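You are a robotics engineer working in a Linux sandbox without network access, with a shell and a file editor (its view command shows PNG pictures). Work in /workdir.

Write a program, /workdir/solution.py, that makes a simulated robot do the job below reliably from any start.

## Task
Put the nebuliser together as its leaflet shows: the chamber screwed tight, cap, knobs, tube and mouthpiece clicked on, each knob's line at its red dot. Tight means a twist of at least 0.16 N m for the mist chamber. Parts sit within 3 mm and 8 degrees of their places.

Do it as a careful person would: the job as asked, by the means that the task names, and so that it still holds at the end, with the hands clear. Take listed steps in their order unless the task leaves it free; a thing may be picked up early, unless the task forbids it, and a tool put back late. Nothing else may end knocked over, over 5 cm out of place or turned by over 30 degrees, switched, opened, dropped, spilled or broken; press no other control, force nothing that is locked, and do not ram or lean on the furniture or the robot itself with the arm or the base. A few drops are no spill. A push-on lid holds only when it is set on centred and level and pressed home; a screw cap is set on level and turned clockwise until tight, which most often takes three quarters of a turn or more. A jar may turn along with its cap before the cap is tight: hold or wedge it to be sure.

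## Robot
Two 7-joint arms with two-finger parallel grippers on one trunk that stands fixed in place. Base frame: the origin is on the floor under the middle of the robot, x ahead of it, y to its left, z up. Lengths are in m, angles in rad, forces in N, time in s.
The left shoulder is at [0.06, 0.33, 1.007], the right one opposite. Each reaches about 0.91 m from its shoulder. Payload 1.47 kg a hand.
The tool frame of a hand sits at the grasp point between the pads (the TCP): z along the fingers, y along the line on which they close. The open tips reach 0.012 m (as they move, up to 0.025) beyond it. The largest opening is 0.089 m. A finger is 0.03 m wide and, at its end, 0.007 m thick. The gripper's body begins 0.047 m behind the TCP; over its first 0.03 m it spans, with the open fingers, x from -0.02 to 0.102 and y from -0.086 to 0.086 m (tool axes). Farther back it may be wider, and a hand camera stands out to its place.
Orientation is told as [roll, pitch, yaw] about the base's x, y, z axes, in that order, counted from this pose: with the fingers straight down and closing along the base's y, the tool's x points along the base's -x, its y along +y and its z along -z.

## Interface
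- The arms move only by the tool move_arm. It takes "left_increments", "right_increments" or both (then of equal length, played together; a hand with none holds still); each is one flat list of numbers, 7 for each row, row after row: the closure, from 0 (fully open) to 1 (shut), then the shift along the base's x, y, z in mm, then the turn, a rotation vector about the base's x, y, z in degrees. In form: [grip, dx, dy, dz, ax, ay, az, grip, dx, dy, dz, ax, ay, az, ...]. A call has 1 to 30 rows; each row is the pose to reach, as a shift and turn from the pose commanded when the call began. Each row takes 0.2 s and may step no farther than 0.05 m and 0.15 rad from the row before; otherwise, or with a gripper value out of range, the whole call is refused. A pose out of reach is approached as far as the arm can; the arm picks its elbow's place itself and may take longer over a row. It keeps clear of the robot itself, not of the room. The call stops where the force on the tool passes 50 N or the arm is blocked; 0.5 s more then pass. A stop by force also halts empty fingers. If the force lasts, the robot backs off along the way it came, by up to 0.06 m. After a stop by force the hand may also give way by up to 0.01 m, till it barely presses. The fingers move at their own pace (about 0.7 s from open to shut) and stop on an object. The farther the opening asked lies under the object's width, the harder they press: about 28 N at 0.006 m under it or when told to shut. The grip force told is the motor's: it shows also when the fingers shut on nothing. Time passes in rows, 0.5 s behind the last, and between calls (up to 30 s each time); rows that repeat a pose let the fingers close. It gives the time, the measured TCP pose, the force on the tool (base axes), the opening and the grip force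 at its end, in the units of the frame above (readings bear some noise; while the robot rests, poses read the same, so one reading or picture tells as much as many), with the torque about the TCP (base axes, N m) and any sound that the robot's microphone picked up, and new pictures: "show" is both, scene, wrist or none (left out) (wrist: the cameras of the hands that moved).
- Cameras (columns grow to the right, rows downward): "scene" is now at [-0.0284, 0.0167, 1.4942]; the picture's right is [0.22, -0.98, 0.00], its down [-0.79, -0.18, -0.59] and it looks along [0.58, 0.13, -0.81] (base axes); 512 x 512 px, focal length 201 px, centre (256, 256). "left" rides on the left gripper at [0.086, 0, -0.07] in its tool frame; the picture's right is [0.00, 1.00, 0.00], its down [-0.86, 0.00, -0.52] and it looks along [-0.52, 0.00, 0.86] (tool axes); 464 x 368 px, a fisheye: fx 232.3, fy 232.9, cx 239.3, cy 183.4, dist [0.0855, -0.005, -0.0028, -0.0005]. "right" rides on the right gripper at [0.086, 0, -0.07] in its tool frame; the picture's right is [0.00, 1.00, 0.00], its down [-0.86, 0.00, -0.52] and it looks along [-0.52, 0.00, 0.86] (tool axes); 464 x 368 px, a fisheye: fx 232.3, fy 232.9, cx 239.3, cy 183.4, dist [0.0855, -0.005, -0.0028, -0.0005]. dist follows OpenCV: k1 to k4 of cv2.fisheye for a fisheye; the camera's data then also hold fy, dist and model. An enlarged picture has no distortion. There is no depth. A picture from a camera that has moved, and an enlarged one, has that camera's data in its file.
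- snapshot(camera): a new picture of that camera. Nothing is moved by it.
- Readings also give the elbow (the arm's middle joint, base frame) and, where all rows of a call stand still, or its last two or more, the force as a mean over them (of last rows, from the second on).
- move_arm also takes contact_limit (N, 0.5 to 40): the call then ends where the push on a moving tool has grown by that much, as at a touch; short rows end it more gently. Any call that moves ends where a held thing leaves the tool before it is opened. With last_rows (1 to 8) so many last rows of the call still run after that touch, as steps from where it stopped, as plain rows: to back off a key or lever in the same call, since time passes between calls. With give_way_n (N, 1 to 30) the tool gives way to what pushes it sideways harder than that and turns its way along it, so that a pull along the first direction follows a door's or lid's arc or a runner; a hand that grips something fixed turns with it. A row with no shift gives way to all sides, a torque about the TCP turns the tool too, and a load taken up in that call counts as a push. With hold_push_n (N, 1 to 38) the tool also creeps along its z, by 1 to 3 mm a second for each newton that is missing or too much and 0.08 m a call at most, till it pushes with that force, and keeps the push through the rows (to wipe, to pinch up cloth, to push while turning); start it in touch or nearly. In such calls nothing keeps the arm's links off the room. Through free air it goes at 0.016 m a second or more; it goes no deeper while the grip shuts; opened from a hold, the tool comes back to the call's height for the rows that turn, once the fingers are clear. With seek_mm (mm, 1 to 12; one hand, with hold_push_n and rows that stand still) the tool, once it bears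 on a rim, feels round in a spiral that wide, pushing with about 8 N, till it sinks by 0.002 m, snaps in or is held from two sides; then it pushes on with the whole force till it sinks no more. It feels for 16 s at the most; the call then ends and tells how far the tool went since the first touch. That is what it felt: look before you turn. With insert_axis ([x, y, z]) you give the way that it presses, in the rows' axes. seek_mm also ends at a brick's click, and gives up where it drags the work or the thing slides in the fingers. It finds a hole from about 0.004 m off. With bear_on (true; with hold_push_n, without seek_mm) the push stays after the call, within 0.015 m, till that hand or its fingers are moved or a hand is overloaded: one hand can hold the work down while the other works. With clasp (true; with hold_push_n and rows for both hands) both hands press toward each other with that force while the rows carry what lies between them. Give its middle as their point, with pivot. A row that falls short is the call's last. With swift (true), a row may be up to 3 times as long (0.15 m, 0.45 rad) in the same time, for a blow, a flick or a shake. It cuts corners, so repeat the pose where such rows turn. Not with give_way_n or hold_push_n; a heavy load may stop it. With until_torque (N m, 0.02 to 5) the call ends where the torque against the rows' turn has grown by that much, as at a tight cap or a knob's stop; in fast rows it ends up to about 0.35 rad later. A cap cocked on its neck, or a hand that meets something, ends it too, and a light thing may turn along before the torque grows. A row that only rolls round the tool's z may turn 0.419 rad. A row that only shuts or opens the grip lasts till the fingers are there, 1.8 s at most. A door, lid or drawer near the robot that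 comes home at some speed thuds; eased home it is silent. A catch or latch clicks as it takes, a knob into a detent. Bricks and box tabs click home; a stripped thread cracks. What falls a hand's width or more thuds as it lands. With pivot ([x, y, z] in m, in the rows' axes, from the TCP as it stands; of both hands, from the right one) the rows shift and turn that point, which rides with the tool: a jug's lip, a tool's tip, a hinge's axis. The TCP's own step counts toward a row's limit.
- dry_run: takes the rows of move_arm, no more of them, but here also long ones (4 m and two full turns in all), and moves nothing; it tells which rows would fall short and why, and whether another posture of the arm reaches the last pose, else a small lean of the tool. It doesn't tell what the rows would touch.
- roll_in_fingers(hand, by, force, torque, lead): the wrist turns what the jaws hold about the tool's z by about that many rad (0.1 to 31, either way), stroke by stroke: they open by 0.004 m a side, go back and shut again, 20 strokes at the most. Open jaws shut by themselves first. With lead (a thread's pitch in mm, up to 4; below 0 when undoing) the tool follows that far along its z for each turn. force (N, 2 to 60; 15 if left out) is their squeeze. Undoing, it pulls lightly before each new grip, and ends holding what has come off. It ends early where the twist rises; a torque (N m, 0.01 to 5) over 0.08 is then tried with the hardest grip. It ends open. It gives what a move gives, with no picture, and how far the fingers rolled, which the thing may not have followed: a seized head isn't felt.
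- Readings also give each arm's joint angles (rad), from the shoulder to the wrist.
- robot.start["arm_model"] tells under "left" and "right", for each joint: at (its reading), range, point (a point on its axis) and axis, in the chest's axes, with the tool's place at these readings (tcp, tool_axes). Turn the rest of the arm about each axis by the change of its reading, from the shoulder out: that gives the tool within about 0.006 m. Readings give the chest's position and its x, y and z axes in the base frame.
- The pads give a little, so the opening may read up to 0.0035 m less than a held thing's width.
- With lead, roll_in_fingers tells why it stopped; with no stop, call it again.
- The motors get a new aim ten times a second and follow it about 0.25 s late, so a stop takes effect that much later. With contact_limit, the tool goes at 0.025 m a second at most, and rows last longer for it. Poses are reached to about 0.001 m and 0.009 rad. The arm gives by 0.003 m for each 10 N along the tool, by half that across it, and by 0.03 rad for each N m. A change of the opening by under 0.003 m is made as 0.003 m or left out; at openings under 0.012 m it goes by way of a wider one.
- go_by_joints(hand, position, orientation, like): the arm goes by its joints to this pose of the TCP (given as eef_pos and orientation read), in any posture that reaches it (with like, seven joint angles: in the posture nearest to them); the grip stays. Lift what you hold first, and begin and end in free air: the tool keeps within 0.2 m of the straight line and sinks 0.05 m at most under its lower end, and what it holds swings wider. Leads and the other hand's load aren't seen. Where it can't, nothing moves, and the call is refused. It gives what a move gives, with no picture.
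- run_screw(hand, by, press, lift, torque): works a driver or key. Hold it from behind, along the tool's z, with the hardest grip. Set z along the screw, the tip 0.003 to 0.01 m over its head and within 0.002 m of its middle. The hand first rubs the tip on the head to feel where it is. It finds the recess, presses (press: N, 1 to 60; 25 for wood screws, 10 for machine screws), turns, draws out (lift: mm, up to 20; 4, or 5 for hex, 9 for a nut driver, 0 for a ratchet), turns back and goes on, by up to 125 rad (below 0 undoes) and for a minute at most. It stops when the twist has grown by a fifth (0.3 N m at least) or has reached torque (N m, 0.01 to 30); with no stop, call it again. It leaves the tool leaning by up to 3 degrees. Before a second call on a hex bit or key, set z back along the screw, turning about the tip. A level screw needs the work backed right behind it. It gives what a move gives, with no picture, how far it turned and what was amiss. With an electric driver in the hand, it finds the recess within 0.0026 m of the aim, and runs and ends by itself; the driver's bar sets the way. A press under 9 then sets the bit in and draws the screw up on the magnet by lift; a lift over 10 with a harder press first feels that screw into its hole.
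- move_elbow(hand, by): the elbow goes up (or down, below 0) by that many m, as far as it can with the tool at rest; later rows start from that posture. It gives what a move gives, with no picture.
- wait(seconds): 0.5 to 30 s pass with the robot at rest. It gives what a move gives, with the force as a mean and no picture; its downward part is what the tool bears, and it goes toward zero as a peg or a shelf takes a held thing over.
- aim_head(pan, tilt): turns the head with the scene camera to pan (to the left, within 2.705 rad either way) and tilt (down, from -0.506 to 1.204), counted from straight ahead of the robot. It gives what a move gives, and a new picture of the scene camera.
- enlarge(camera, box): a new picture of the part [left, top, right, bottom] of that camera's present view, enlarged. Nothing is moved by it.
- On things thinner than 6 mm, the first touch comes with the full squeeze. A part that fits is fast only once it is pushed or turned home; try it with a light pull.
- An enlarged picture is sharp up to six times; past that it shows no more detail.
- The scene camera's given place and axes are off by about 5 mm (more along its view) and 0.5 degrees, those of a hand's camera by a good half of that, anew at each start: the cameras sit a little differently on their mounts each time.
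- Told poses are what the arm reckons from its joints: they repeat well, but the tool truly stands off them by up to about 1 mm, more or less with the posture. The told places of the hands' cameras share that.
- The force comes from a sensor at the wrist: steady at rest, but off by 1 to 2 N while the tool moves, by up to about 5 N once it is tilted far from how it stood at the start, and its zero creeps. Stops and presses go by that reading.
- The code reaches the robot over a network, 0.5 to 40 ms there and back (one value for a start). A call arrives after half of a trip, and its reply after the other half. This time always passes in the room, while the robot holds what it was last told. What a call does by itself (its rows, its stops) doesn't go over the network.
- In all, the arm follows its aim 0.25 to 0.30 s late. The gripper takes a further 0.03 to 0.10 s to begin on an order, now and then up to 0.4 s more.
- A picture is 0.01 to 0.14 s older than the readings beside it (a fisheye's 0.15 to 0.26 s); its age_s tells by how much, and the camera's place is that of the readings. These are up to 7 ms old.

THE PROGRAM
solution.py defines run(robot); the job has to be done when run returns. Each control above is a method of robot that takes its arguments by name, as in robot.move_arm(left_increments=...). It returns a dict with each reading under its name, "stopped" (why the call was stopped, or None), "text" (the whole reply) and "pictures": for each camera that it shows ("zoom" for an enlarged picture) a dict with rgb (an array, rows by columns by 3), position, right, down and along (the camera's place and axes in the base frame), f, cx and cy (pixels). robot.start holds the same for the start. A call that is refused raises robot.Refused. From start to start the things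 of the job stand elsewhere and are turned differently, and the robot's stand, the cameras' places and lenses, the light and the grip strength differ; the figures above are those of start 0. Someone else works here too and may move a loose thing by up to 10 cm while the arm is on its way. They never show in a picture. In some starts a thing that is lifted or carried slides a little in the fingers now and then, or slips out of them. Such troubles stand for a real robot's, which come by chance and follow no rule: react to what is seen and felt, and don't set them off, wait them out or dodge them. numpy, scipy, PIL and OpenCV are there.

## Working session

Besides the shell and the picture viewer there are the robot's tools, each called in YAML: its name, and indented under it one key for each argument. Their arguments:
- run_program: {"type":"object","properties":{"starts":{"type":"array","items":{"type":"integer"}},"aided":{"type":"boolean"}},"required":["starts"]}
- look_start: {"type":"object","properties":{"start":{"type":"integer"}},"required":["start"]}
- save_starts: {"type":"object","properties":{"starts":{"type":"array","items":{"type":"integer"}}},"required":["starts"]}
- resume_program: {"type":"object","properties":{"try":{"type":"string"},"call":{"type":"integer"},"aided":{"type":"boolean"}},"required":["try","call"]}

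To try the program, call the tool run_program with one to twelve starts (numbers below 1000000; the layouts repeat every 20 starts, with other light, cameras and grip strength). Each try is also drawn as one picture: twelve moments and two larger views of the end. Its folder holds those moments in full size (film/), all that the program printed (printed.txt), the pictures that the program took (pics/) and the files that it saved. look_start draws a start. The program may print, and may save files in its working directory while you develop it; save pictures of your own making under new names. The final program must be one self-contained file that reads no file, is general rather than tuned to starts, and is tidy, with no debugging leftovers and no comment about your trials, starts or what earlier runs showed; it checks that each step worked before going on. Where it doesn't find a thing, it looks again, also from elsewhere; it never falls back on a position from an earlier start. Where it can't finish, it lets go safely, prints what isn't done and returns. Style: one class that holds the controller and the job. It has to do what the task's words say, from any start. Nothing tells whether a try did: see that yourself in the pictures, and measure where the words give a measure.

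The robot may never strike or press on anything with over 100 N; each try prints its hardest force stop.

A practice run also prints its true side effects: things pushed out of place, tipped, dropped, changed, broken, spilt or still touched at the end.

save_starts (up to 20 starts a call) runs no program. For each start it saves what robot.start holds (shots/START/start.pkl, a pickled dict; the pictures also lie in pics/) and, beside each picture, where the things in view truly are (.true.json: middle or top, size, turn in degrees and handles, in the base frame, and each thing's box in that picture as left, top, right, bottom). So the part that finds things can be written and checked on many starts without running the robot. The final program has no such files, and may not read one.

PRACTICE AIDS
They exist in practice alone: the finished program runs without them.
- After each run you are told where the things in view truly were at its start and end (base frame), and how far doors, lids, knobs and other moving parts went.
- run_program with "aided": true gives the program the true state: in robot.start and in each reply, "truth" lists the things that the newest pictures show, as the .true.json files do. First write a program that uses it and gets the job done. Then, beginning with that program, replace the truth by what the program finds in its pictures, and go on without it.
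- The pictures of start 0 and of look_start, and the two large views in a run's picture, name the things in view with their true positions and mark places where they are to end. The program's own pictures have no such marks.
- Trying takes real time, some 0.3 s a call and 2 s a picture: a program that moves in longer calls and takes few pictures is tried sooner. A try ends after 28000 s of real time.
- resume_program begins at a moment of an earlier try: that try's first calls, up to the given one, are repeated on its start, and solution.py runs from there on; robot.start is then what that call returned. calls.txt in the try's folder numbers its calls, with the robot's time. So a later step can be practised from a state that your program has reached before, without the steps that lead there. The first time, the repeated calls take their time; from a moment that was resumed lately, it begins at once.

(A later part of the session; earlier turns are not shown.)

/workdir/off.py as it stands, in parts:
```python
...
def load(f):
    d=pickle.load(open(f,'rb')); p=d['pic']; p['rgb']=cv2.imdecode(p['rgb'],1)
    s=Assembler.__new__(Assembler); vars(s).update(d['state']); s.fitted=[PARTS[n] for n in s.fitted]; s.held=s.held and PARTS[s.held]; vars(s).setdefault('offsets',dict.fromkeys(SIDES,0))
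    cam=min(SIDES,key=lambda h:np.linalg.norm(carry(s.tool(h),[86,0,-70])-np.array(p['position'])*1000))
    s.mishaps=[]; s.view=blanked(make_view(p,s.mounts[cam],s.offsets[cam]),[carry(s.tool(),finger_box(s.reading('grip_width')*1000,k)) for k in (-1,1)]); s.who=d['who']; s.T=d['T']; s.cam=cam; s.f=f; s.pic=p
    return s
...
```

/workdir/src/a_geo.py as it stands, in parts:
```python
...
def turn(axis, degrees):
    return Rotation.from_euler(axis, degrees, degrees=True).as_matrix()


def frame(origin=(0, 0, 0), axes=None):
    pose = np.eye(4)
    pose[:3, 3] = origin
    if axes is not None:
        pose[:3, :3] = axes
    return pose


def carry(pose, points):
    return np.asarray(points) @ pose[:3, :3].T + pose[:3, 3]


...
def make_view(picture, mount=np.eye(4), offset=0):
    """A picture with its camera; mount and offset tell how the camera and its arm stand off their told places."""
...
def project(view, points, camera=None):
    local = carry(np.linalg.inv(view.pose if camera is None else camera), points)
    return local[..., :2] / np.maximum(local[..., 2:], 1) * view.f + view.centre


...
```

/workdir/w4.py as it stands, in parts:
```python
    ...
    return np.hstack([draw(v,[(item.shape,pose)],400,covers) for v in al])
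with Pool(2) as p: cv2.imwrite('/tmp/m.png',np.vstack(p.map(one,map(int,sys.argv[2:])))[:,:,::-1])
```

run_program:
  starts: [22010,22111,22212,22313,22414,22515,22616,22717,22818,22919]

```text
start 22010: the program ran to its end; ended at 971 s after 519 calls; force stops 0; side effects: none; picture: runs/041_start22010/film.png
truly, at the start (base frame, m): nebuliser base middle [0.698, 0.036, 0.785], turned -88.0 degrees; cup holder ring middle [0.598, 0.183, 0.758], turned -88.0 degrees; medicine cup middle [0.595, 0.268, 0.766], turned -88.0 degrees; green baffle middle [0.683, 0.186, 0.773], turned -88.0 degrees; air filter middle [0.693, -0.114, 0.761], turned -88.0 degrees; mist chamber middle [0.7, 0.272, 0.791], turned -88.0 degrees; ribbed tube middle [0.768, 0.194, 0.782], turned -88.0 degrees; mouthpiece middle [0.773, -0.111, 0.775], turned -88.0 degrees; filter cap middle [0.695, -0.184, 0.763], turned -88.0 degrees; mist knob middle [0.613, -0.116, 0.759], turned -88.0 degrees; timer knob middle [0.615, -0.186, 0.759], turned -88.0 degrees; plaster pack middle [0.565, 0.42, 0.748], turned -87.0 degrees; gauze pack middle [0.64, 0.415, 0.748], turned -94.0 degrees; nebuliser parts board middle [0.688, 0.036, 0.751], turned -88.0 degrees; folded green t-shirt middle [0.661, -0.425, 0.771], turned -89.0 degrees
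truly, at the end (base frame, m): nebuliser base middle [0.697, 0.036, 0.785], turned -89.0 degrees; cup holder ring middle [0.698, -0.008, 0.821], turned -89.0 degrees; medicine cup middle [0.699, -0.008, 0.822], turned -89.0 degrees; green baffle middle [0.699, -0.007, 0.832], turned -88.0 degrees; air filter middle [0.724, 0.086, 0.813], turned -89.0 degrees; mist chamber middle [0.698, -0.009, 0.843], turned -89.0 degrees; ribbed tube middle [0.698, -0.009, 0.898], turned -88.0 degrees; mouthpiece middle [0.698, -0.009, 0.939], turned -88.0 degrees; filter cap middle [0.724, 0.087, 0.816], turned -89.0 degrees; mist knob middle [0.67, 0.099, 0.812], turned -89.0 degrees; timer knob middle [0.671, 0.053, 0.812], turned -89.0 degrees; folded green t-shirt middle [0.661, -0.425, 0.771], turned -89.0 degrees; gauze pack middle [0.64, 0.415, 0.748], turned -94.0 degrees; folded green t-shirt middle [0.66, -0.434, 0.75], turned -91.0 degrees; plaster pack middle [0.565, 0.42, 0.748], turned -87.0 degrees; ointment pack middle [0.715, 0.42, 0.748], turned -88.0 degrees
Trouble: the timer knob is not where it was.
Trouble: the timer knob slipped out of the fingers.
The nebuliser is put together.

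start 22111: the program ran to its end; ended at 861 s after 509 calls; force stops 1, the hardest at 50 N; side effects: none; picture: runs/041_start22111/film.png
truly, at the start (base frame, m): nebuliser base middle [0.7, 0.044, 0.785], turned -87.0 degrees; cup holder ring middle [0.598, 0.19, 0.758], turned -87.0 degrees; medicine cup middle [0.594, 0.275, 0.766], turned -87.0 degrees; green baffle middle [0.683, 0.194, 0.773], turned -87.0 degrees; air filter middle [0.697, -0.106, 0.761], turned -87.0 degrees; mist chamber middle [0.699, 0.28, 0.791], turned -87.0 degrees; ribbed tube middle [0.768, 0.203, 0.782], turned -87.0 degrees; mouthpiece middle [0.777, -0.102, 0.775], turned -87.0 degrees; filter cap middle [0.7, -0.176, 0.763], turned -87.0 degrees; mist knob middle [0.617, -0.109, 0.759], turned -87.0 degrees; timer knob middle [0.62, -0.179, 0.759], turned -87.0 degrees; plaster pack middle [0.565, 0.42, 0.748], turned -87.0 degrees; folded green t-shirt middle [0.661, -0.425, 0.771], turned -89.0 degrees; folded green t-shirt middle [0.66, -0.434, 0.75], turned -91.0 degrees
truly, at the end (base frame, m): nebuliser base middle [0.699, 0.045, 0.785], turned -88.0 degrees; cup holder ring middle [0.702, 0.0, 0.821], turned -88.0 degrees; medicine cup middle [0.702, 0.0, 0.822], turned -88.0 degrees; green baffle middle [0.702, 0.0, 0.832], turned -88.0 degrees; mist chamber middle [0.701, 0.0, 0.843], turned -88.0 degrees; ribbed tube middle [0.701, 0.0, 0.898], turned -87.0 degrees; mouthpiece middle [0.701, 0.0, 0.939], turned -87.0 degrees; filter cap middle [0.725, 0.096, 0.816], turned -87.0 degrees; mist knob middle [0.671, 0.108, 0.812], turned -86.0 degrees; timer knob middle [0.673, 0.062, 0.812], turned -88.0 degrees; folded green t-shirt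 middle [0.661, -0.425, 0.771], turned -89.0 degrees; gauze pack middle [0.64, 0.415, 0.748], turned -94.0 degrees; folded green t-shirt middle [0.66, -0.434, 0.75], turned -91.0 degrees; plaster pack middle [0.565, 0.42, 0.748], turned -87.0 degrees; ointment pack middle [0.715, 0.42, 0.748], turned -88.0 degrees; wipe pack middle [0.79, 0.415, 0.748], turned -92.0 degrees
The nebuliser is put together.

start 22212: the program ran to its end; ended at 874 s after 501 calls; force stops 0; side effects: none; picture: runs/041_start22212/film.png
truly, at the start (base frame, m): nebuliser base middle [0.683, 0.027, 0.785], turned -88.0 degrees; cup holder ring middle [0.582, 0.172, 0.758], turned -88.0 degrees; medicine cup middle [0.578, 0.257, 0.766], turned -88.0 degrees; green baffle middle [0.667, 0.176, 0.773], turned -88.0 degrees; air filter middle [0.679, -0.124, 0.761], turned -88.0 degrees; mist chamber middle [0.683, 0.262, 0.791], turned -88.0 degrees; ribbed tube middle [0.751, 0.185, 0.782], turned -88.0 degrees; mouthpiece middle [0.759, -0.12, 0.775], turned -88.0 degrees; filter cap middle [0.682, -0.194, 0.763], turned -88.0 degrees; mist knob middle [0.599, -0.127, 0.759], turned -88.0 degrees; timer knob middle [0.602, -0.197, 0.759], turned -88.0 degrees; plaster pack middle [0.565, 0.42, 0.748], turned -87.0 degrees; nebuliser parts board middle [0.673, 0.026, 0.751], turned -88.0 degrees; gauze pack middle [0.64, 0.415, 0.748], turned -94.0 degrees
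truly, at the end (base frame, m): nebuliser base middle [0.683, 0.027, 0.785], turned -88.0 degrees; cup holder ring middle [0.685, -0.019, 0.821], turned -88.0 degrees; medicine cup middle [0.685, -0.02, 0.822], turned -88.0 degrees; green baffle middle [0.685, -0.02, 0.832], turned -86.0 degrees; air filter middle [0.709, 0.077, 0.813], turned -87.0 degrees; mist chamber middle [0.685, -0.018, 0.843], turned -87.0 degrees; ribbed tube middle [0.685, -0.018, 0.898], turned -87.0 degrees; mouthpiece middle [0.685, -0.018, 0.939], turned -87.0 degrees; filter cap middle [0.709, 0.078, 0.816], turned -87.0 degrees; mist knob middle [0.654, 0.09, 0.812], turned -88.0 degrees; timer knob middle [0.656, 0.044, 0.812], turned -88.0 degrees; folded green t-shirt middle [0.661, -0.425, 0.771], turned -89.0 degrees; gauze pack middle [0.64, 0.415, 0.748], turned -94.0 degrees; folded green t-shirt middle [0.66, -0.434, 0.75], turned -91.0 degrees; plaster pack middle [0.565, 0.42, 0.748], turned -87.0 degrees; ointment pack middle [0.715, 0.42, 0.748], turned -88.0 degrees
The nebuliser is put together.

start 22313: the program ran to its end; ended at 852 s after 479 calls; force stops 0; side effects: none; picture: runs/041_start22313/film.png
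truly, at the start (base frame, m): nebuliser base middle [0.692, 0.014, 0.785], turned -88.0 degrees; cup holder ring middle [0.591, 0.161, 0.758], turned -88.0 degrees; medicine cup middle [0.588, 0.245, 0.766], turned -88.0 degrees; green baffle middle [0.676, 0.164, 0.773], turned -88.0 degrees; air filter middle [0.688, -0.136, 0.761], turned -88.0 degrees; mist chamber middle [0.693, 0.25, 0.791], turned -88.0 degrees; ribbed tube middle [0.761, 0.172, 0.782], turned -88.0 degrees; mouthpiece middle [0.768, -0.133, 0.775], turned -88.0 degrees; filter cap middle [0.691, -0.206, 0.763], turned -88.0 degrees; mist knob middle [0.608, -0.139, 0.759], turned -88.0 degrees; timer knob middle [0.611, -0.209, 0.759], turned -88.0 degrees; plaster pack middle [0.565, 0.42, 0.748], turned -87.0 degrees; nebuliser parts board middle [0.682, 0.014, 0.751], turned -88.0 degrees; gauze pack middle [0.64, 0.415, 0.748], turned -94.0 degrees; folded green t-shirt middle [0.661, -0.425, 0.771], turned -89.0 degrees
truly, at the end (base frame, m): nebuliser base middle [0.692, 0.013, 0.785], turned -88.0 degrees; cup holder ring middle [0.694, -0.031, 0.821], turned -88.0 degrees; medicine cup middle [0.695, -0.031, 0.822], turned -88.0 degrees; green baffle middle [0.695, -0.031, 0.832], turned -87.0 degrees; air filter middle [0.719, 0.064, 0.813], turned -88.0 degrees; mist chamber middle [0.693, -0.031, 0.843], turned -88.0 degrees; ribbed tube middle [0.693, -0.031, 0.898], turned -88.0 degrees; mouthpiece middle [0.693, -0.031, 0.939], turned -88.0 degrees; filter cap middle [0.718, 0.064, 0.816], turned -88.0 degrees; mist knob middle [0.664, 0.077, 0.812], turned -88.0 degrees; timer knob middle [0.665, 0.031, 0.812], turned -88.0 degrees; folded green t-shirt middle [0.661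, -0.425, 0.771], turned -89.0 degrees; gauze pack middle [0.64, 0.415, 0.748], turned -94.0 degrees; folded green t-shirt middle [0.66, -0.434, 0.75], turned -91.0 degrees; plaster pack middle [0.565, 0.42, 0.748], turned -87.0 degrees; ointment pack middle [0.715, 0.42, 0.748], turned -88.0 degrees
The nebuliser is put together.

start 22414: the program ran to its end; ended at 1065 s after 569 calls; force stops 0; side effects: none; picture: runs/041_start22414/film.png
truly, at the start (base frame, m): nebuliser base middle [0.684, 0.016, 0.785], turned -90.0 degrees; cup holder ring middle [0.588, 0.165, 0.758], turned -90.0 degrees; medicine cup middle [0.588, 0.25, 0.766], turned -90.0 degrees; green baffle middle [0.673, 0.166, 0.773], turned -90.0 degrees; air filter middle [0.675, -0.134, 0.761], turned -90.0 degrees; mist chamber middle [0.693, 0.251, 0.791], turned -90.0 degrees; ribbed tube middle [0.758, 0.171, 0.782], turned -90.0 degrees; mouthpiece middle [0.755, -0.134, 0.775], turned -90.0 degrees; filter cap middle [0.675, -0.204, 0.763], turned -90.0 degrees; mist knob middle [0.595, -0.135, 0.759], turned -90.0 degrees; timer knob middle [0.595, -0.205, 0.759], turned -90.0 degrees; plaster pack middle [0.565, 0.42, 0.748], turned -87.0 degrees; nebuliser parts board middle [0.674, 0.016, 0.751], turned -90.0 degrees; gauze pack middle [0.64, 0.415, 0.748], turned -94.0 degrees
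truly, at the end (base frame, m): nebuliser base middle [0.684, 0.016, 0.785], turned -90.0 degrees; cup holder ring middle [0.684, -0.029, 0.821], turned -90.0 degrees; medicine cup middle [0.684, -0.029, 0.822], turned -90.0 degrees; green baffle middle [0.684, -0.029, 0.832], turned -86.0 degrees; air filter middle [0.712, 0.065, 0.813], turned -89.0 degrees; mist chamber middle [0.684, -0.029, 0.843], turned -90.0 degrees; ribbed tube middle [0.684, -0.029, 0.898], turned -90.0 degrees; mouthpiece middle [0.684, -0.029, 0.939], turned -90.0 degrees; filter cap middle [0.712, 0.066, 0.816], turned -89.0 degrees; mist knob middle [0.658, 0.08, 0.812], turned -89.0 degrees; timer knob middle [0.658, 0.034, 0.812], turned -89.0 degrees; folded green t-shirt middle [0.661, -0.425, 0.771], turned -89.0 degrees; gauze pack middle [0.64, 0.415, 0.748], turned -94.0 degrees; folded green t-shirt middle [0.66, -0.434, 0.75], turned -91.0 degrees; plaster pack middle [0.565, 0.42, 0.748], turned -87.0 degrees; ointment pack middle [0.715, 0.42, 0.748], turned -88.0 degrees
Trouble: the mist knob slipped out of the fingers.
Trouble: the timer knob is not where it was.
The nebuliser is put together.

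start 22515: the program ran to its end; ended at 840 s after 469 calls; force stops 0; side effects: none; picture: runs/041_start22515/film.png
truly, at the start (base frame, m): nebuliser base middle [0.686, 0.023, 0.785], turned -88.0 degrees; cup holder ring middle [0.587, 0.17, 0.758], turned -88.0 degrees; medicine cup middle [0.584, 0.255, 0.766], turned -88.0 degrees; green baffle middle [0.672, 0.172, 0.773], turned -88.0 degrees; air filter middle [0.68, -0.128, 0.761], turned -88.0 degrees; mist chamber middle [0.689, 0.258, 0.791], turned -88.0 degrees; ribbed tube middle [0.756, 0.18, 0.782], turned -88.0 degrees; mouthpiece middle [0.76, -0.125, 0.775], turned -88.0 degrees; filter cap middle [0.682, -0.197, 0.763], turned -88.0 degrees; mist knob middle [0.6, -0.13, 0.759], turned -88.0 degrees; timer knob middle [0.603, -0.2, 0.759], turned -88.0 degrees; plaster pack middle [0.565, 0.42, 0.748], turned -87.0 degrees; gauze pack middle [0.64, 0.415, 0.748], turned -94.0 degrees; nebuliser parts board middle [0.676, 0.022, 0.751], turned -88.0 degrees; folded green t-shirt middle [0.661, -0.425, 0.771], turned -89.0 degrees; folded green t-shirt middle [0.66, -0.434, 0.75], turned -91.0 degrees
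truly, at the end (base frame, m): nebuliser base middle [0.686, 0.023, 0.785], turned -88.0 degrees; cup holder ring middle [0.687, -0.022, 0.821], turned -88.0 degrees; medicine cup middle [0.688, -0.022, 0.822], turned -89.0 degrees; green baffle middle [0.688, -0.022, 0.832], turned -87.0 degrees; air filter middle [0.712, 0.074, 0.813], turned -89.0 degrees; mist chamber middle [0.687, -0.022, 0.843], turned -89.0 degrees; ribbed tube middle [0.687, -0.022, 0.898], turned -89.0 degrees; mouthpiece middle [0.687, -0.022, 0.939], turned -88.0 degrees; filter cap middle [0.712, 0.074, 0.816], turned -88.0 degrees; mist knob middle [0.658, 0.086, 0.812], turned -88.0 degrees; timer knob middle [0.659, 0.04, 0.812], turned -87.0 degrees; folded green t-shirt middle [0.661, -0.425, 0.771], turned -89.0 degrees; gauze pack middle [0.64, 0.415, 0.748], turned -94.0 degrees; folded green t-shirt middle [0.66, -0.434, 0.75], turned -91.0 degrees; plaster pack middle [0.565, 0.42, 0.748], turned -87.0 degrees; ointment pack middle [0.715, 0.42, 0.748], turned -88.0 degrees
The nebuliser is put together.

start 22616: the program ran to its end; ended at 906 s after 519 calls; force stops 0; side effects: none; picture: runs/041_start22616/film.png
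truly, at the start (base frame, m): nebuliser base middle [0.678, 0.025, 0.785], turned -92.0 degrees; cup holder ring middle [0.589, 0.178, 0.758], turned -92.0 degrees; medicine cup middle [0.591, 0.263, 0.766], turned -92.0 degrees; green baffle middle [0.674, 0.175, 0.773], turned -92.0 degrees; air filter middle [0.663, -0.125, 0.761], turned -92.0 degrees; mist chamber middle [0.696, 0.259, 0.791], turned -92.0 degrees; ribbed tube middle [0.759, 0.177, 0.782], turned -92.0 degrees; mouthpiece middle [0.743, -0.128, 0.775], turned -92.0 degrees; filter cap middle [0.661, -0.195, 0.763], turned -92.0 degrees; mist knob middle [0.583, -0.122, 0.759], turned -92.0 degrees; timer knob middle [0.581, -0.192, 0.759], turned -92.0 degrees; plaster pack middle [0.565, 0.42, 0.748], turned -87.0 degrees; gauze pack middle [0.64, 0.415, 0.748], turned -94.0 degrees
truly, at the end (base frame, m): nebuliser base middle [0.678, 0.024, 0.785], turned -92.0 degrees; cup holder ring middle [0.676, -0.02, 0.821], turned -93.0 degrees; medicine cup middle [0.676, -0.021, 0.822], turned -93.0 degrees; green baffle middle [0.676, -0.021, 0.832], turned -92.0 degrees; mist chamber middle [0.676, -0.021, 0.843], turned -93.0 degrees; ribbed tube middle [0.676, -0.021, 0.898], turned -92.0 degrees; mouthpiece middle [0.676, -0.02, 0.94], turned -92.0 degrees; filter cap middle [0.708, 0.073, 0.816], turned -88.0 degrees; mist knob middle [0.654, 0.089, 0.812], turned -92.0 degrees; timer knob middle [0.652, 0.043, 0.812], turned -94.0 degrees; folded green t-shirt middle [0.661, -0.425, 0.771], turned -89.0 degrees; gauze pack middle [0.64, 0.415, 0.748], turned -94.0 degrees; folded green t-shirt middle [0.66, -0.433, 0.75], turned -91.0 degrees; plaster pack middle [0.565, 0.42, 0.748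], turned -87.0 degrees; ointment pack middle [0.715, 0.42, 0.748], turned -88.0 degrees; wipe pack middle [0.79, 0.415, 0.748], turned -92.0 degrees
The nebuliser is put together.

start 22717: the program ran to its end; ended at 1045 s after 562 calls; force stops 0; side effects: none; picture: runs/041_start22717/film.png
truly, at the start (base frame, m): nebuliser base middle [0.689, 0.037, 0.785], turned -90.0 degrees; cup holder ring middle [0.595, 0.188, 0.758], turned -90.0 degrees; medicine cup middle [0.595, 0.273, 0.766], turned -90.0 degrees; green baffle middle [0.68, 0.187, 0.773], turned -90.0 degrees; air filter middle [0.679, -0.113, 0.761], turned -90.0 degrees; mist chamber middle [0.7, 0.272, 0.791], turned -90.0 degrees; ribbed tube middle [0.765, 0.192, 0.782], turned -90.0 degrees; mouthpiece middle [0.759, -0.113, 0.775], turned -90.0 degrees; filter cap middle [0.679, -0.183, 0.763], turned -90.0 degrees; mist knob middle [0.599, -0.112, 0.759], turned -90.0 degrees; timer knob middle [0.599, -0.182, 0.759], turned -90.0 degrees; plaster pack middle [0.565, 0.42, 0.748], turned -87.0 degrees; gauze pack middle [0.64, 0.415, 0.748], turned -94.0 degrees; nebuliser parts board middle [0.679, 0.037, 0.751], turned -90.0 degrees; folded green t-shirt middle [0.661, -0.425, 0.771], turned -89.0 degrees; ointment pack middle [0.715, 0.42, 0.748], turned -88.0 degrees
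truly, at the end (base frame, m): nebuliser base middle [0.689, 0.037, 0.785], turned -91.0 degrees; cup holder ring middle [0.689, -0.007, 0.821], turned -91.0 degrees; medicine cup middle [0.69, -0.008, 0.822], turned -93.0 degrees; green baffle middle [0.69, -0.008, 0.832], turned -88.0 degrees; air filter middle [0.718, 0.086, 0.813], turned -91.0 degrees; mist chamber middle [0.688, -0.008, 0.843], turned -91.0 degrees; ribbed tube middle [0.688, -0.008, 0.898], turned -90.0 degrees; mouthpiece middle [0.688, -0.008, 0.939], turned -91.0 degrees; filter cap middle [0.718, 0.087, 0.816], turned -91.0 degrees; mist knob middle [0.664, 0.102, 0.812], turned -90.0 degrees; timer knob middle [0.663, 0.056, 0.812], turned -91.0 degrees; folded green t-shirt middle [0.661, -0.425, 0.771], turned -89.0 degrees; gauze pack middle [0.64, 0.415, 0.748], turned -94.0 degrees; folded green t-shirt middle [0.66, -0.434, 0.75], turned -91.0 degrees; plaster pack middle [0.565, 0.42, 0.748], turned -87.0 degrees; ointment pack middle [0.715, 0.42, 0.748], turned -88.0 degrees
Trouble: the green baffle does not sit right.
The nebuliser is put together.

start 22818: the program ran to its end; ended at 921 s after 528 calls; force stops 0; side effects: none; picture: runs/041_start22818/film.png
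truly, at the start (base frame, m): nebuliser base middle [0.68, 0.015, 0.785], turned -88.0 degrees; cup holder ring middle [0.581, 0.162, 0.758], turned -88.0 degrees; medicine cup middle [0.579, 0.247, 0.766], turned -88.0 degrees; green baffle middle [0.666, 0.164, 0.773], turned -88.0 degrees; air filter middle [0.675, -0.135, 0.761], turned -88.0 degrees; mist chamber middle [0.684, 0.25, 0.791], turned -88.0 degrees; ribbed tube middle [0.751, 0.172, 0.782], turned -88.0 degrees; mouthpiece middle [0.754, -0.133, 0.775], turned -88.0 degrees; filter cap middle [0.676, -0.205, 0.763], turned -88.0 degrees; mist knob middle [0.595, -0.138, 0.759], turned -88.0 degrees; timer knob middle [0.596, -0.208, 0.759], turned -88.0 degrees; plaster pack middle [0.565, 0.42, 0.748], turned -87.0 degrees; nebuliser parts board middle [0.67, 0.014, 0.751], turned -88.0 degrees; gauze pack middle [0.64, 0.415, 0.748], turned -94.0 degrees; folded green t-shirt middle [0.661, -0.425, 0.771], turned -89.0 degrees; ointment pack middle [0.715, 0.42, 0.748], turned -88.0 degrees
truly, at the end (base frame, m): nebuliser base middle [0.68, 0.015, 0.785], turned -91.0 degrees; cup holder ring middle [0.68, -0.03, 0.821], turned -91.0 degrees; medicine cup middle [0.679, -0.031, 0.822], turned -91.0 degrees; green baffle middle [0.679, -0.031, 0.832], turned -91.0 degrees; mist chamber middle [0.679, -0.03, 0.843], turned -91.0 degrees; ribbed tube middle [0.679, -0.03, 0.898], turned -88.0 degrees; mouthpiece middle [0.679, -0.03, 0.94], turned -90.0 degrees; filter cap middle [0.708, 0.065, 0.816], turned -91.0 degrees; mist knob middle [0.654, 0.079, 0.812], turned -90.0 degrees; folded green t-shirt middle [0.661, -0.425, 0.771], turned -89.0 degrees; gauze pack middle [0.64, 0.415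, 0.748], turned -94.0 degrees; folded green t-shirt middle [0.66, -0.434, 0.75], turned -91.0 degrees; plaster pack middle [0.565, 0.42, 0.748], turned -87.0 degrees; ointment pack middle [0.715, 0.42, 0.748], turned -88.0 degrees; wipe pack middle [0.79, 0.415, 0.748], turned -92.0 degrees; purple dish middle [0.87, -0.515, 0.751], turned -90.0 degrees
The nebuliser is put together.

start 22919: the program ran to its end; ended at 841 s after 473 calls; force stops 0; side effects: none; picture: runs/041_start22919/film.png
truly, at the start (base frame, m): nebuliser base middle [0.683, 0.039, 0.785], turned -89.0 degrees; cup holder ring middle [0.586, 0.188, 0.758], turned -89.0 degrees; medicine cup middle [0.585, 0.273, 0.766], turned -89.0 degrees; green baffle middle [0.671, 0.189, 0.773], turned -89.0 degrees; air filter middle [0.676, -0.111, 0.761], turned -89.0 degrees; mist chamber middle [0.69, 0.274, 0.791], turned -89.0 degrees; ribbed tube middle [0.756, 0.195, 0.782], turned -89.0 degrees; mouthpiece middle [0.756, -0.11, 0.775], turned -89.0 degrees; filter cap middle [0.677, -0.181, 0.763], turned -89.0 degrees; mist knob middle [0.596, -0.112, 0.759], turned -89.0 degrees; timer knob middle [0.597, -0.182, 0.759], turned -89.0 degrees; plaster pack middle [0.565, 0.42, 0.748], turned -87.0 degrees; folded green t-shirt middle [0.661, -0.425, 0.771], turned -89.0 degrees; gauze pack middle [0.64, 0.415, 0.748], turned -94.0 degrees
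truly, at the end (base frame, m): nebuliser base middle [0.684, 0.039, 0.785], turned -89.0 degrees; cup holder ring middle [0.685, -0.006, 0.821], turned -89.0 degrees; medicine cup middle [0.685, -0.006, 0.822], turned -89.0 degrees; green baffle middle [0.685, -0.006, 0.832], turned -88.0 degrees; mist chamber middle [0.684, -0.006, 0.843], turned -89.0 degrees; ribbed tube middle [0.684, -0.006, 0.898], turned -89.0 degrees; mouthpiece middle [0.684, -0.006, 0.939], turned -90.0 degrees; filter cap middle [0.711, 0.09, 0.816], turned -89.0 degrees; mist knob middle [0.656, 0.102, 0.812], turned -88.0 degrees; timer knob middle [0.657, 0.056, 0.812], turned -88.0 degrees; folded green t-shirt middle [0.661, -0.425, 0.771], turned -89.0 degrees; gauze pack middle [0.64, 0.415, 0.748], turned -94.0 degrees; folded green t-shirt middle [0.66, -0.434, 0.75], turned -91.0 degrees; plaster pack middle [0.565, 0.42, 0.748], turned -87.0 degrees; ointment pack middle [0.715, 0.42, 0.748], turned -88.0 degrees; wipe pack middle [0.79, 0.415, 0.748], turned -92.0 degrees
The nebuliser is put together.
```

```bash
cd /workdir && head -30 y1.py y2.py y3.py | cut -c1-220; ls runs/040_start21000; head -c 600 runs/040_start21000/printed.txt
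```

```text
==> y1.py <==
import re,glob,sys
for r in sorted(glob.glob('runs/021*')+glob.glob('runs/024*')+glob.glob('runs/025_start2[124]')) if len(sys.argv)<2 else sorted(glob.glob('runs/%s*'%sys.argv[1])):
    seq=[]
    for l in open(r+'/log.txt'):
        m=re.match(r'(\d+) t\d+ (\S+) \w \[(.*?)\].*? L \[(.*?)\]',l)
        if m and ('lower' in m[2] or 'yields' in m[2]) and 'settle' not in m[2]:
            seq.append(('y' if 'yields' in m[2] else 'L' if 'stopped' in l else 'u',float(m[3].split()[2]),float(m[4].split()[2])))
        if 'lowered' in l:
            if any(s[0]=='y' for s in seq):
                g=float(l.split()[-1]); z0=seq[-1][1]-g
                print(r[5:],l.split('lowered')[1].strip(),' '.join('%s%.1f/%.0f'%(a,z-z0,f) for a,z,f in seq[:22]))
            seq=[]

==> y2.py <==
import re,glob,sys,pickle
for r in sorted(sum([glob.glob('runs/%s*'%a) for a in sys.argv[1:]],[])):
    seq=[];on=False;n=0;strokes=0;gap=None;fm=0
    for l in open(r+'/log.txt'):
        if 'lowered mist chamber' in l: gap=l.split()[-1]
        m=re.match(r'(\d+) t\d+ (\S+) \w \[(.*?)\] yaw (\S+).*? L \[(.*?)\]',l)
        if m and 'screw_tight' in m[2]:
            n=int(m[1]); strokes+='grip' in m[2]; L=list(map(float,m[5].split())); fm=max(fm,(L[0]**2+L[1]**2)**.5)
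            if 'torque' in l: on=True
            if on and m[2].endswith('screw_tight/play'): seq.append('%.0f:%.2f'%(float(m[4]),L[3]))
    if not n: continue
    f=[f for f in sorted(glob.glob(r+'/v*.pkl')) if int(f[-8:-4])>n][1]
    T=pickle.load(open(f,'rb'))['T']; g=lambda k:T.get(k,{}).get('yaw')
    print(r[5:],'gap',gap,'strokes',strokes,'F%.0f'%fm,'yaw',g('mist chamber'),g('nebuliser base'),T.get('mist chamber',{}).get('foot_top_z'),' '.join(seq[-12:]))

==> y3.py <==
from off import *
import sys
for r in sorted(sum([glob.glob('runs/%s*'%a) for a in sys.argv[1:]],[])):
    out={}
    for f in sorted(glob.glob(r+'/v*.pkl')):
        d=pickle.load(open(f,'rb')); n=len(d['state']['fitted'])
        if n in (5,6,7,8) and n not in out:
            s=SimpleNamespace(T=d['T']); sock=carry(true(s,'nebuliser base'),[0,-45,0])[:2]
            out[n]=' '.join('%.1f,%.1f'%tuple(np.array(s.T[k]['centre'][:2])*1000-sock) for k in list(PARTS)[4:n])
    print(r[5:],' | '.join(out.values()))
calls.txt
film
film.png
pics
printed.txt
solution.py
The nebuliser is put together.
```

```bash
cd /workdir && ls runs/041_start22818/pics | head -8; ls runs/041_start22818/pics | wc -l; cat runs/041_start22818/pics/$(ls runs/041_start22818/pics | grep json | tail -1) | head -c 600; echo; grep -v "move_arm$\|enlarge$\|go_by_joints$" runs/041_start22111/calls.txt | head; cat y4.py y5.py | cut -c1-220 | head -50
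```

```text
000_left.json
000_left.png
000_right.json
000_right.png
000_scene.json
000_scene.png
004_scene.json
004_scene.png
240
{"position": [0.7243, 0.0066, 1.1196], "right": [0.6196, -0.7848, 0.0082], "down": [-0.7664, -0.6026, 0.2224], "along": [-0.1695, -0.1441, -0.975], "f": 1347.8, "cx": 252.0, "cy": 96.5, "age_s": 0.23}
3 8.0 s aim_head
import re,glob,sys,numpy as np,collections
np.set_printoptions(precision=2,suppress=True)
R=collections.defaultdict(list)
for r in sorted(sum([glob.glob('runs/%s*'%a) for a in sys.argv[1:]],[])):
    prev=None;first=True
    for l in open(r+'/log.txt'):
        if l.startswith('====='): name=l[6:].split(' after')[0]; first=True
        m=re.match(r'(\d+) t\d+ (\S+) (\w) \[(.*?)\] yaw \S+ sl (\S+)',l)
        if m:
            p=np.array(m[4].split(),float); sl=float(m[5])
            if first and m[2].endswith('lower/lower/play'):
                first=False; o=p[:2]-[60,330 if m[3]=='l' else -330]; o/=np.linalg.norm(o); d=p-prev[0]
                R[name].append([d[:2]@o,d[:2]@[-o[1],o[0]],d[2],sl-prev[1]])
            prev=p,sl
for k,v in R.items(): print(k.ljust(16),len(v),np.mean(v,0),np.std(v,0))
from off import *
import sys,re
for r in sorted(sum([glob.glob('runs/%s*'%a) for a in sys.argv[1:]],[])):
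    txt=open(r+'/log.txt').read()
    if 'lowered mist chamber' not in txt: continue
    t=txt[txt.index('===== mist chamber'):txt.index('lowered mist chamber')]
    m=re.findall(r'fit (\d+) seen_from_above cup holder ring \S+ \[(.*?)\]',t)[-1]; ring=np.array(m[1].split(),float)
    n=re.findall(r'fit (\d+) seen_from_above mist chamber \S+ \[(.*?)\]',t)[-2]
    s=load(r+'/v%04d.pkl'%int(n[0])); d=np.array(n[1].split(),float)-s.tool()[:3,3]
    seat=s.seat(PARTS['mist chamber'])[:3,3]
    st=[np.array(x.split(),float)+d-seat for x in re.findall(r'lower/lower/play \w \[(.*?)\].*stopped',t)]
    print(r[5:],'ring',(ring-seat)[:2],'stops',' '.join('%.1f,%.1f/%.0f'%tuple(x) for x in st))
```

```bash
cd /workdir && cat > w7.py <<'E'
from off import *
import json
B={21101:(684,32,-91),21202:(690,20,-90),21303:(696,25,-87),21606:(685,30,-92),21909:(683,24,-88),22111:(700,44,-87),22616:(678,25,-92),22818:(680,15,-88),22919:(683,39,-89)}
def views(d):
    for f in sorted(glob.glob(d+'/pics/*.json'),key=lambda f:int(f.split('/')[-1].split('_')[0])):
        p=json.load(open(f))
        if 'dist' in p or 'scene' in f: continue
        p['rgb']=cv2.imread(f[:-4]+'png'); yield f,make_view(p)
def centred(v,pt): return np.linalg.norm(project(v,pt)-np.array(v.rgb.shape[1::-1])/2)/len(v.rgb)
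def span(v,pt): return len(v.rgb)/v.f*np.linalg.norm(pt-v.pose[:3,3])
ims=[]
for k,(x,y,a) in B.items():
    d=glob.glob('runs/04*_start%d'%k)[0]; base=frame((x,y,751),turn('z',a+90)); top=carry(base,[0,0,52])
    V=[(f,v) for f,v in views(d) if int(f.split('/')[-1].split('_')[0])>35 and centred(v,top)<.12 and 140<span(v,top)<260]
    for f,v in [V[1]]+([V[-1]] if k==22818 else []):
        im=cv2.resize(v.rgb.astype(np.uint8),(360,360)); cv2.putText(im,'%d %s'%(k,f.split('/')[-1][:3]),(4,18),0,.6,(0,255,255),2); ims.append(im)
cv2.imwrite('/tmp/m.png',np.vstack([np.hstack(ims[:5]),np.hstack(ims[5:])]))
E
python3 w7.py
```

```text
(no output)
```

View /tmp/m.png

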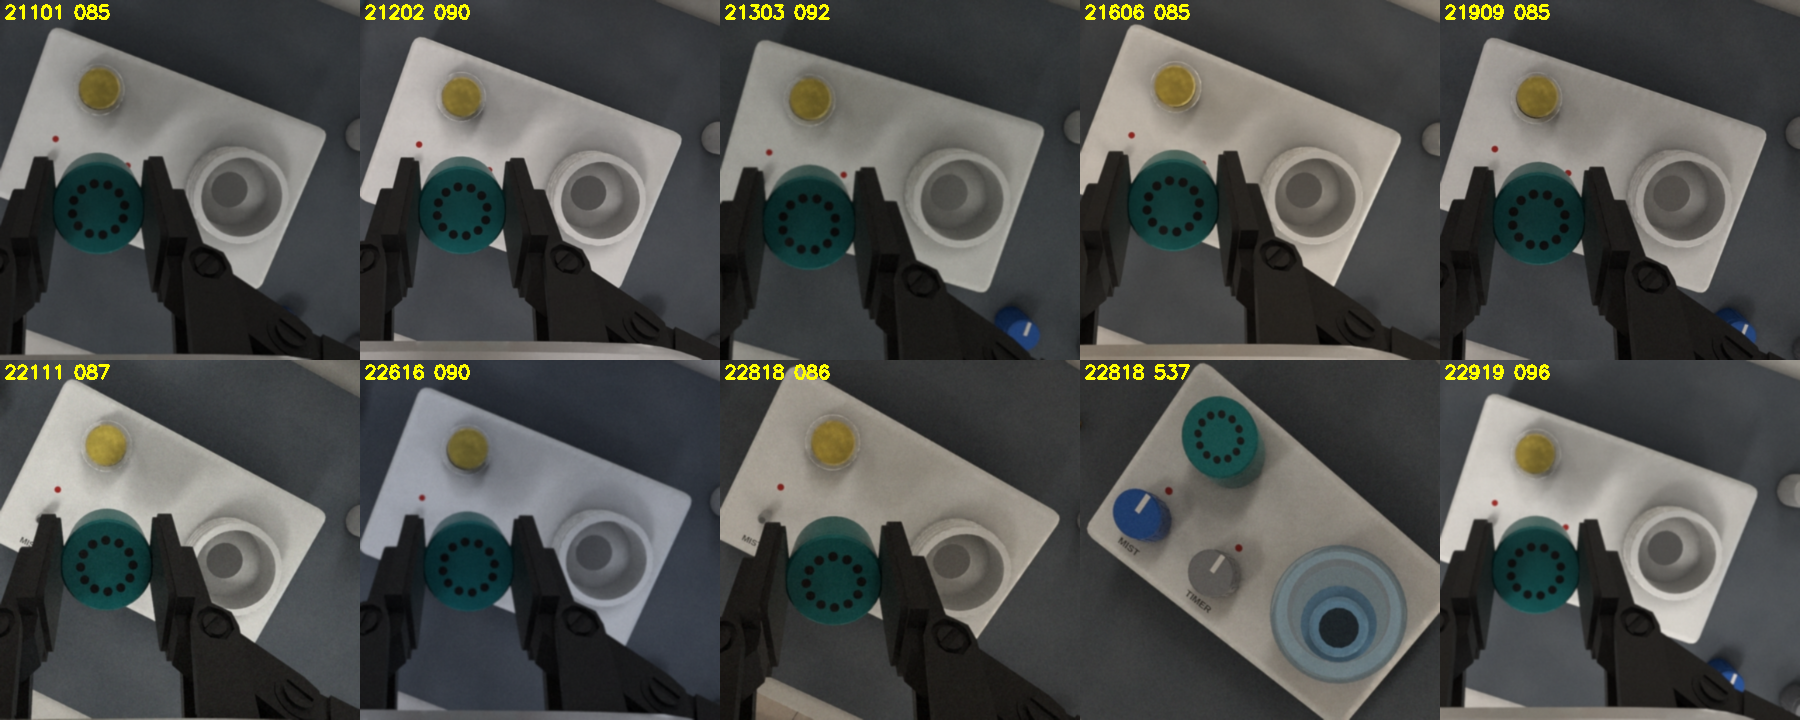

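```bash
cd /workdir && cmp solution.py runs/041_start22919/solution.py && echo same; grep -n "truth\|open(\|pickle\|imwrite\|log(\"\|RESUME" solution.py; grep -n "print(\|^class \|^def run" solution.py; wc -l solution.py
```

```text
same
574:class Trouble(Exception):
578:class Assembler:
1494:                print(f"Trouble: {trouble}.")
1507:            print("Not fitted:", ", ".join(item.name for item in self.to_do()))
1509:            print("The nebuliser is put together.")
1512:def run(robot):
1513 solution.py
```

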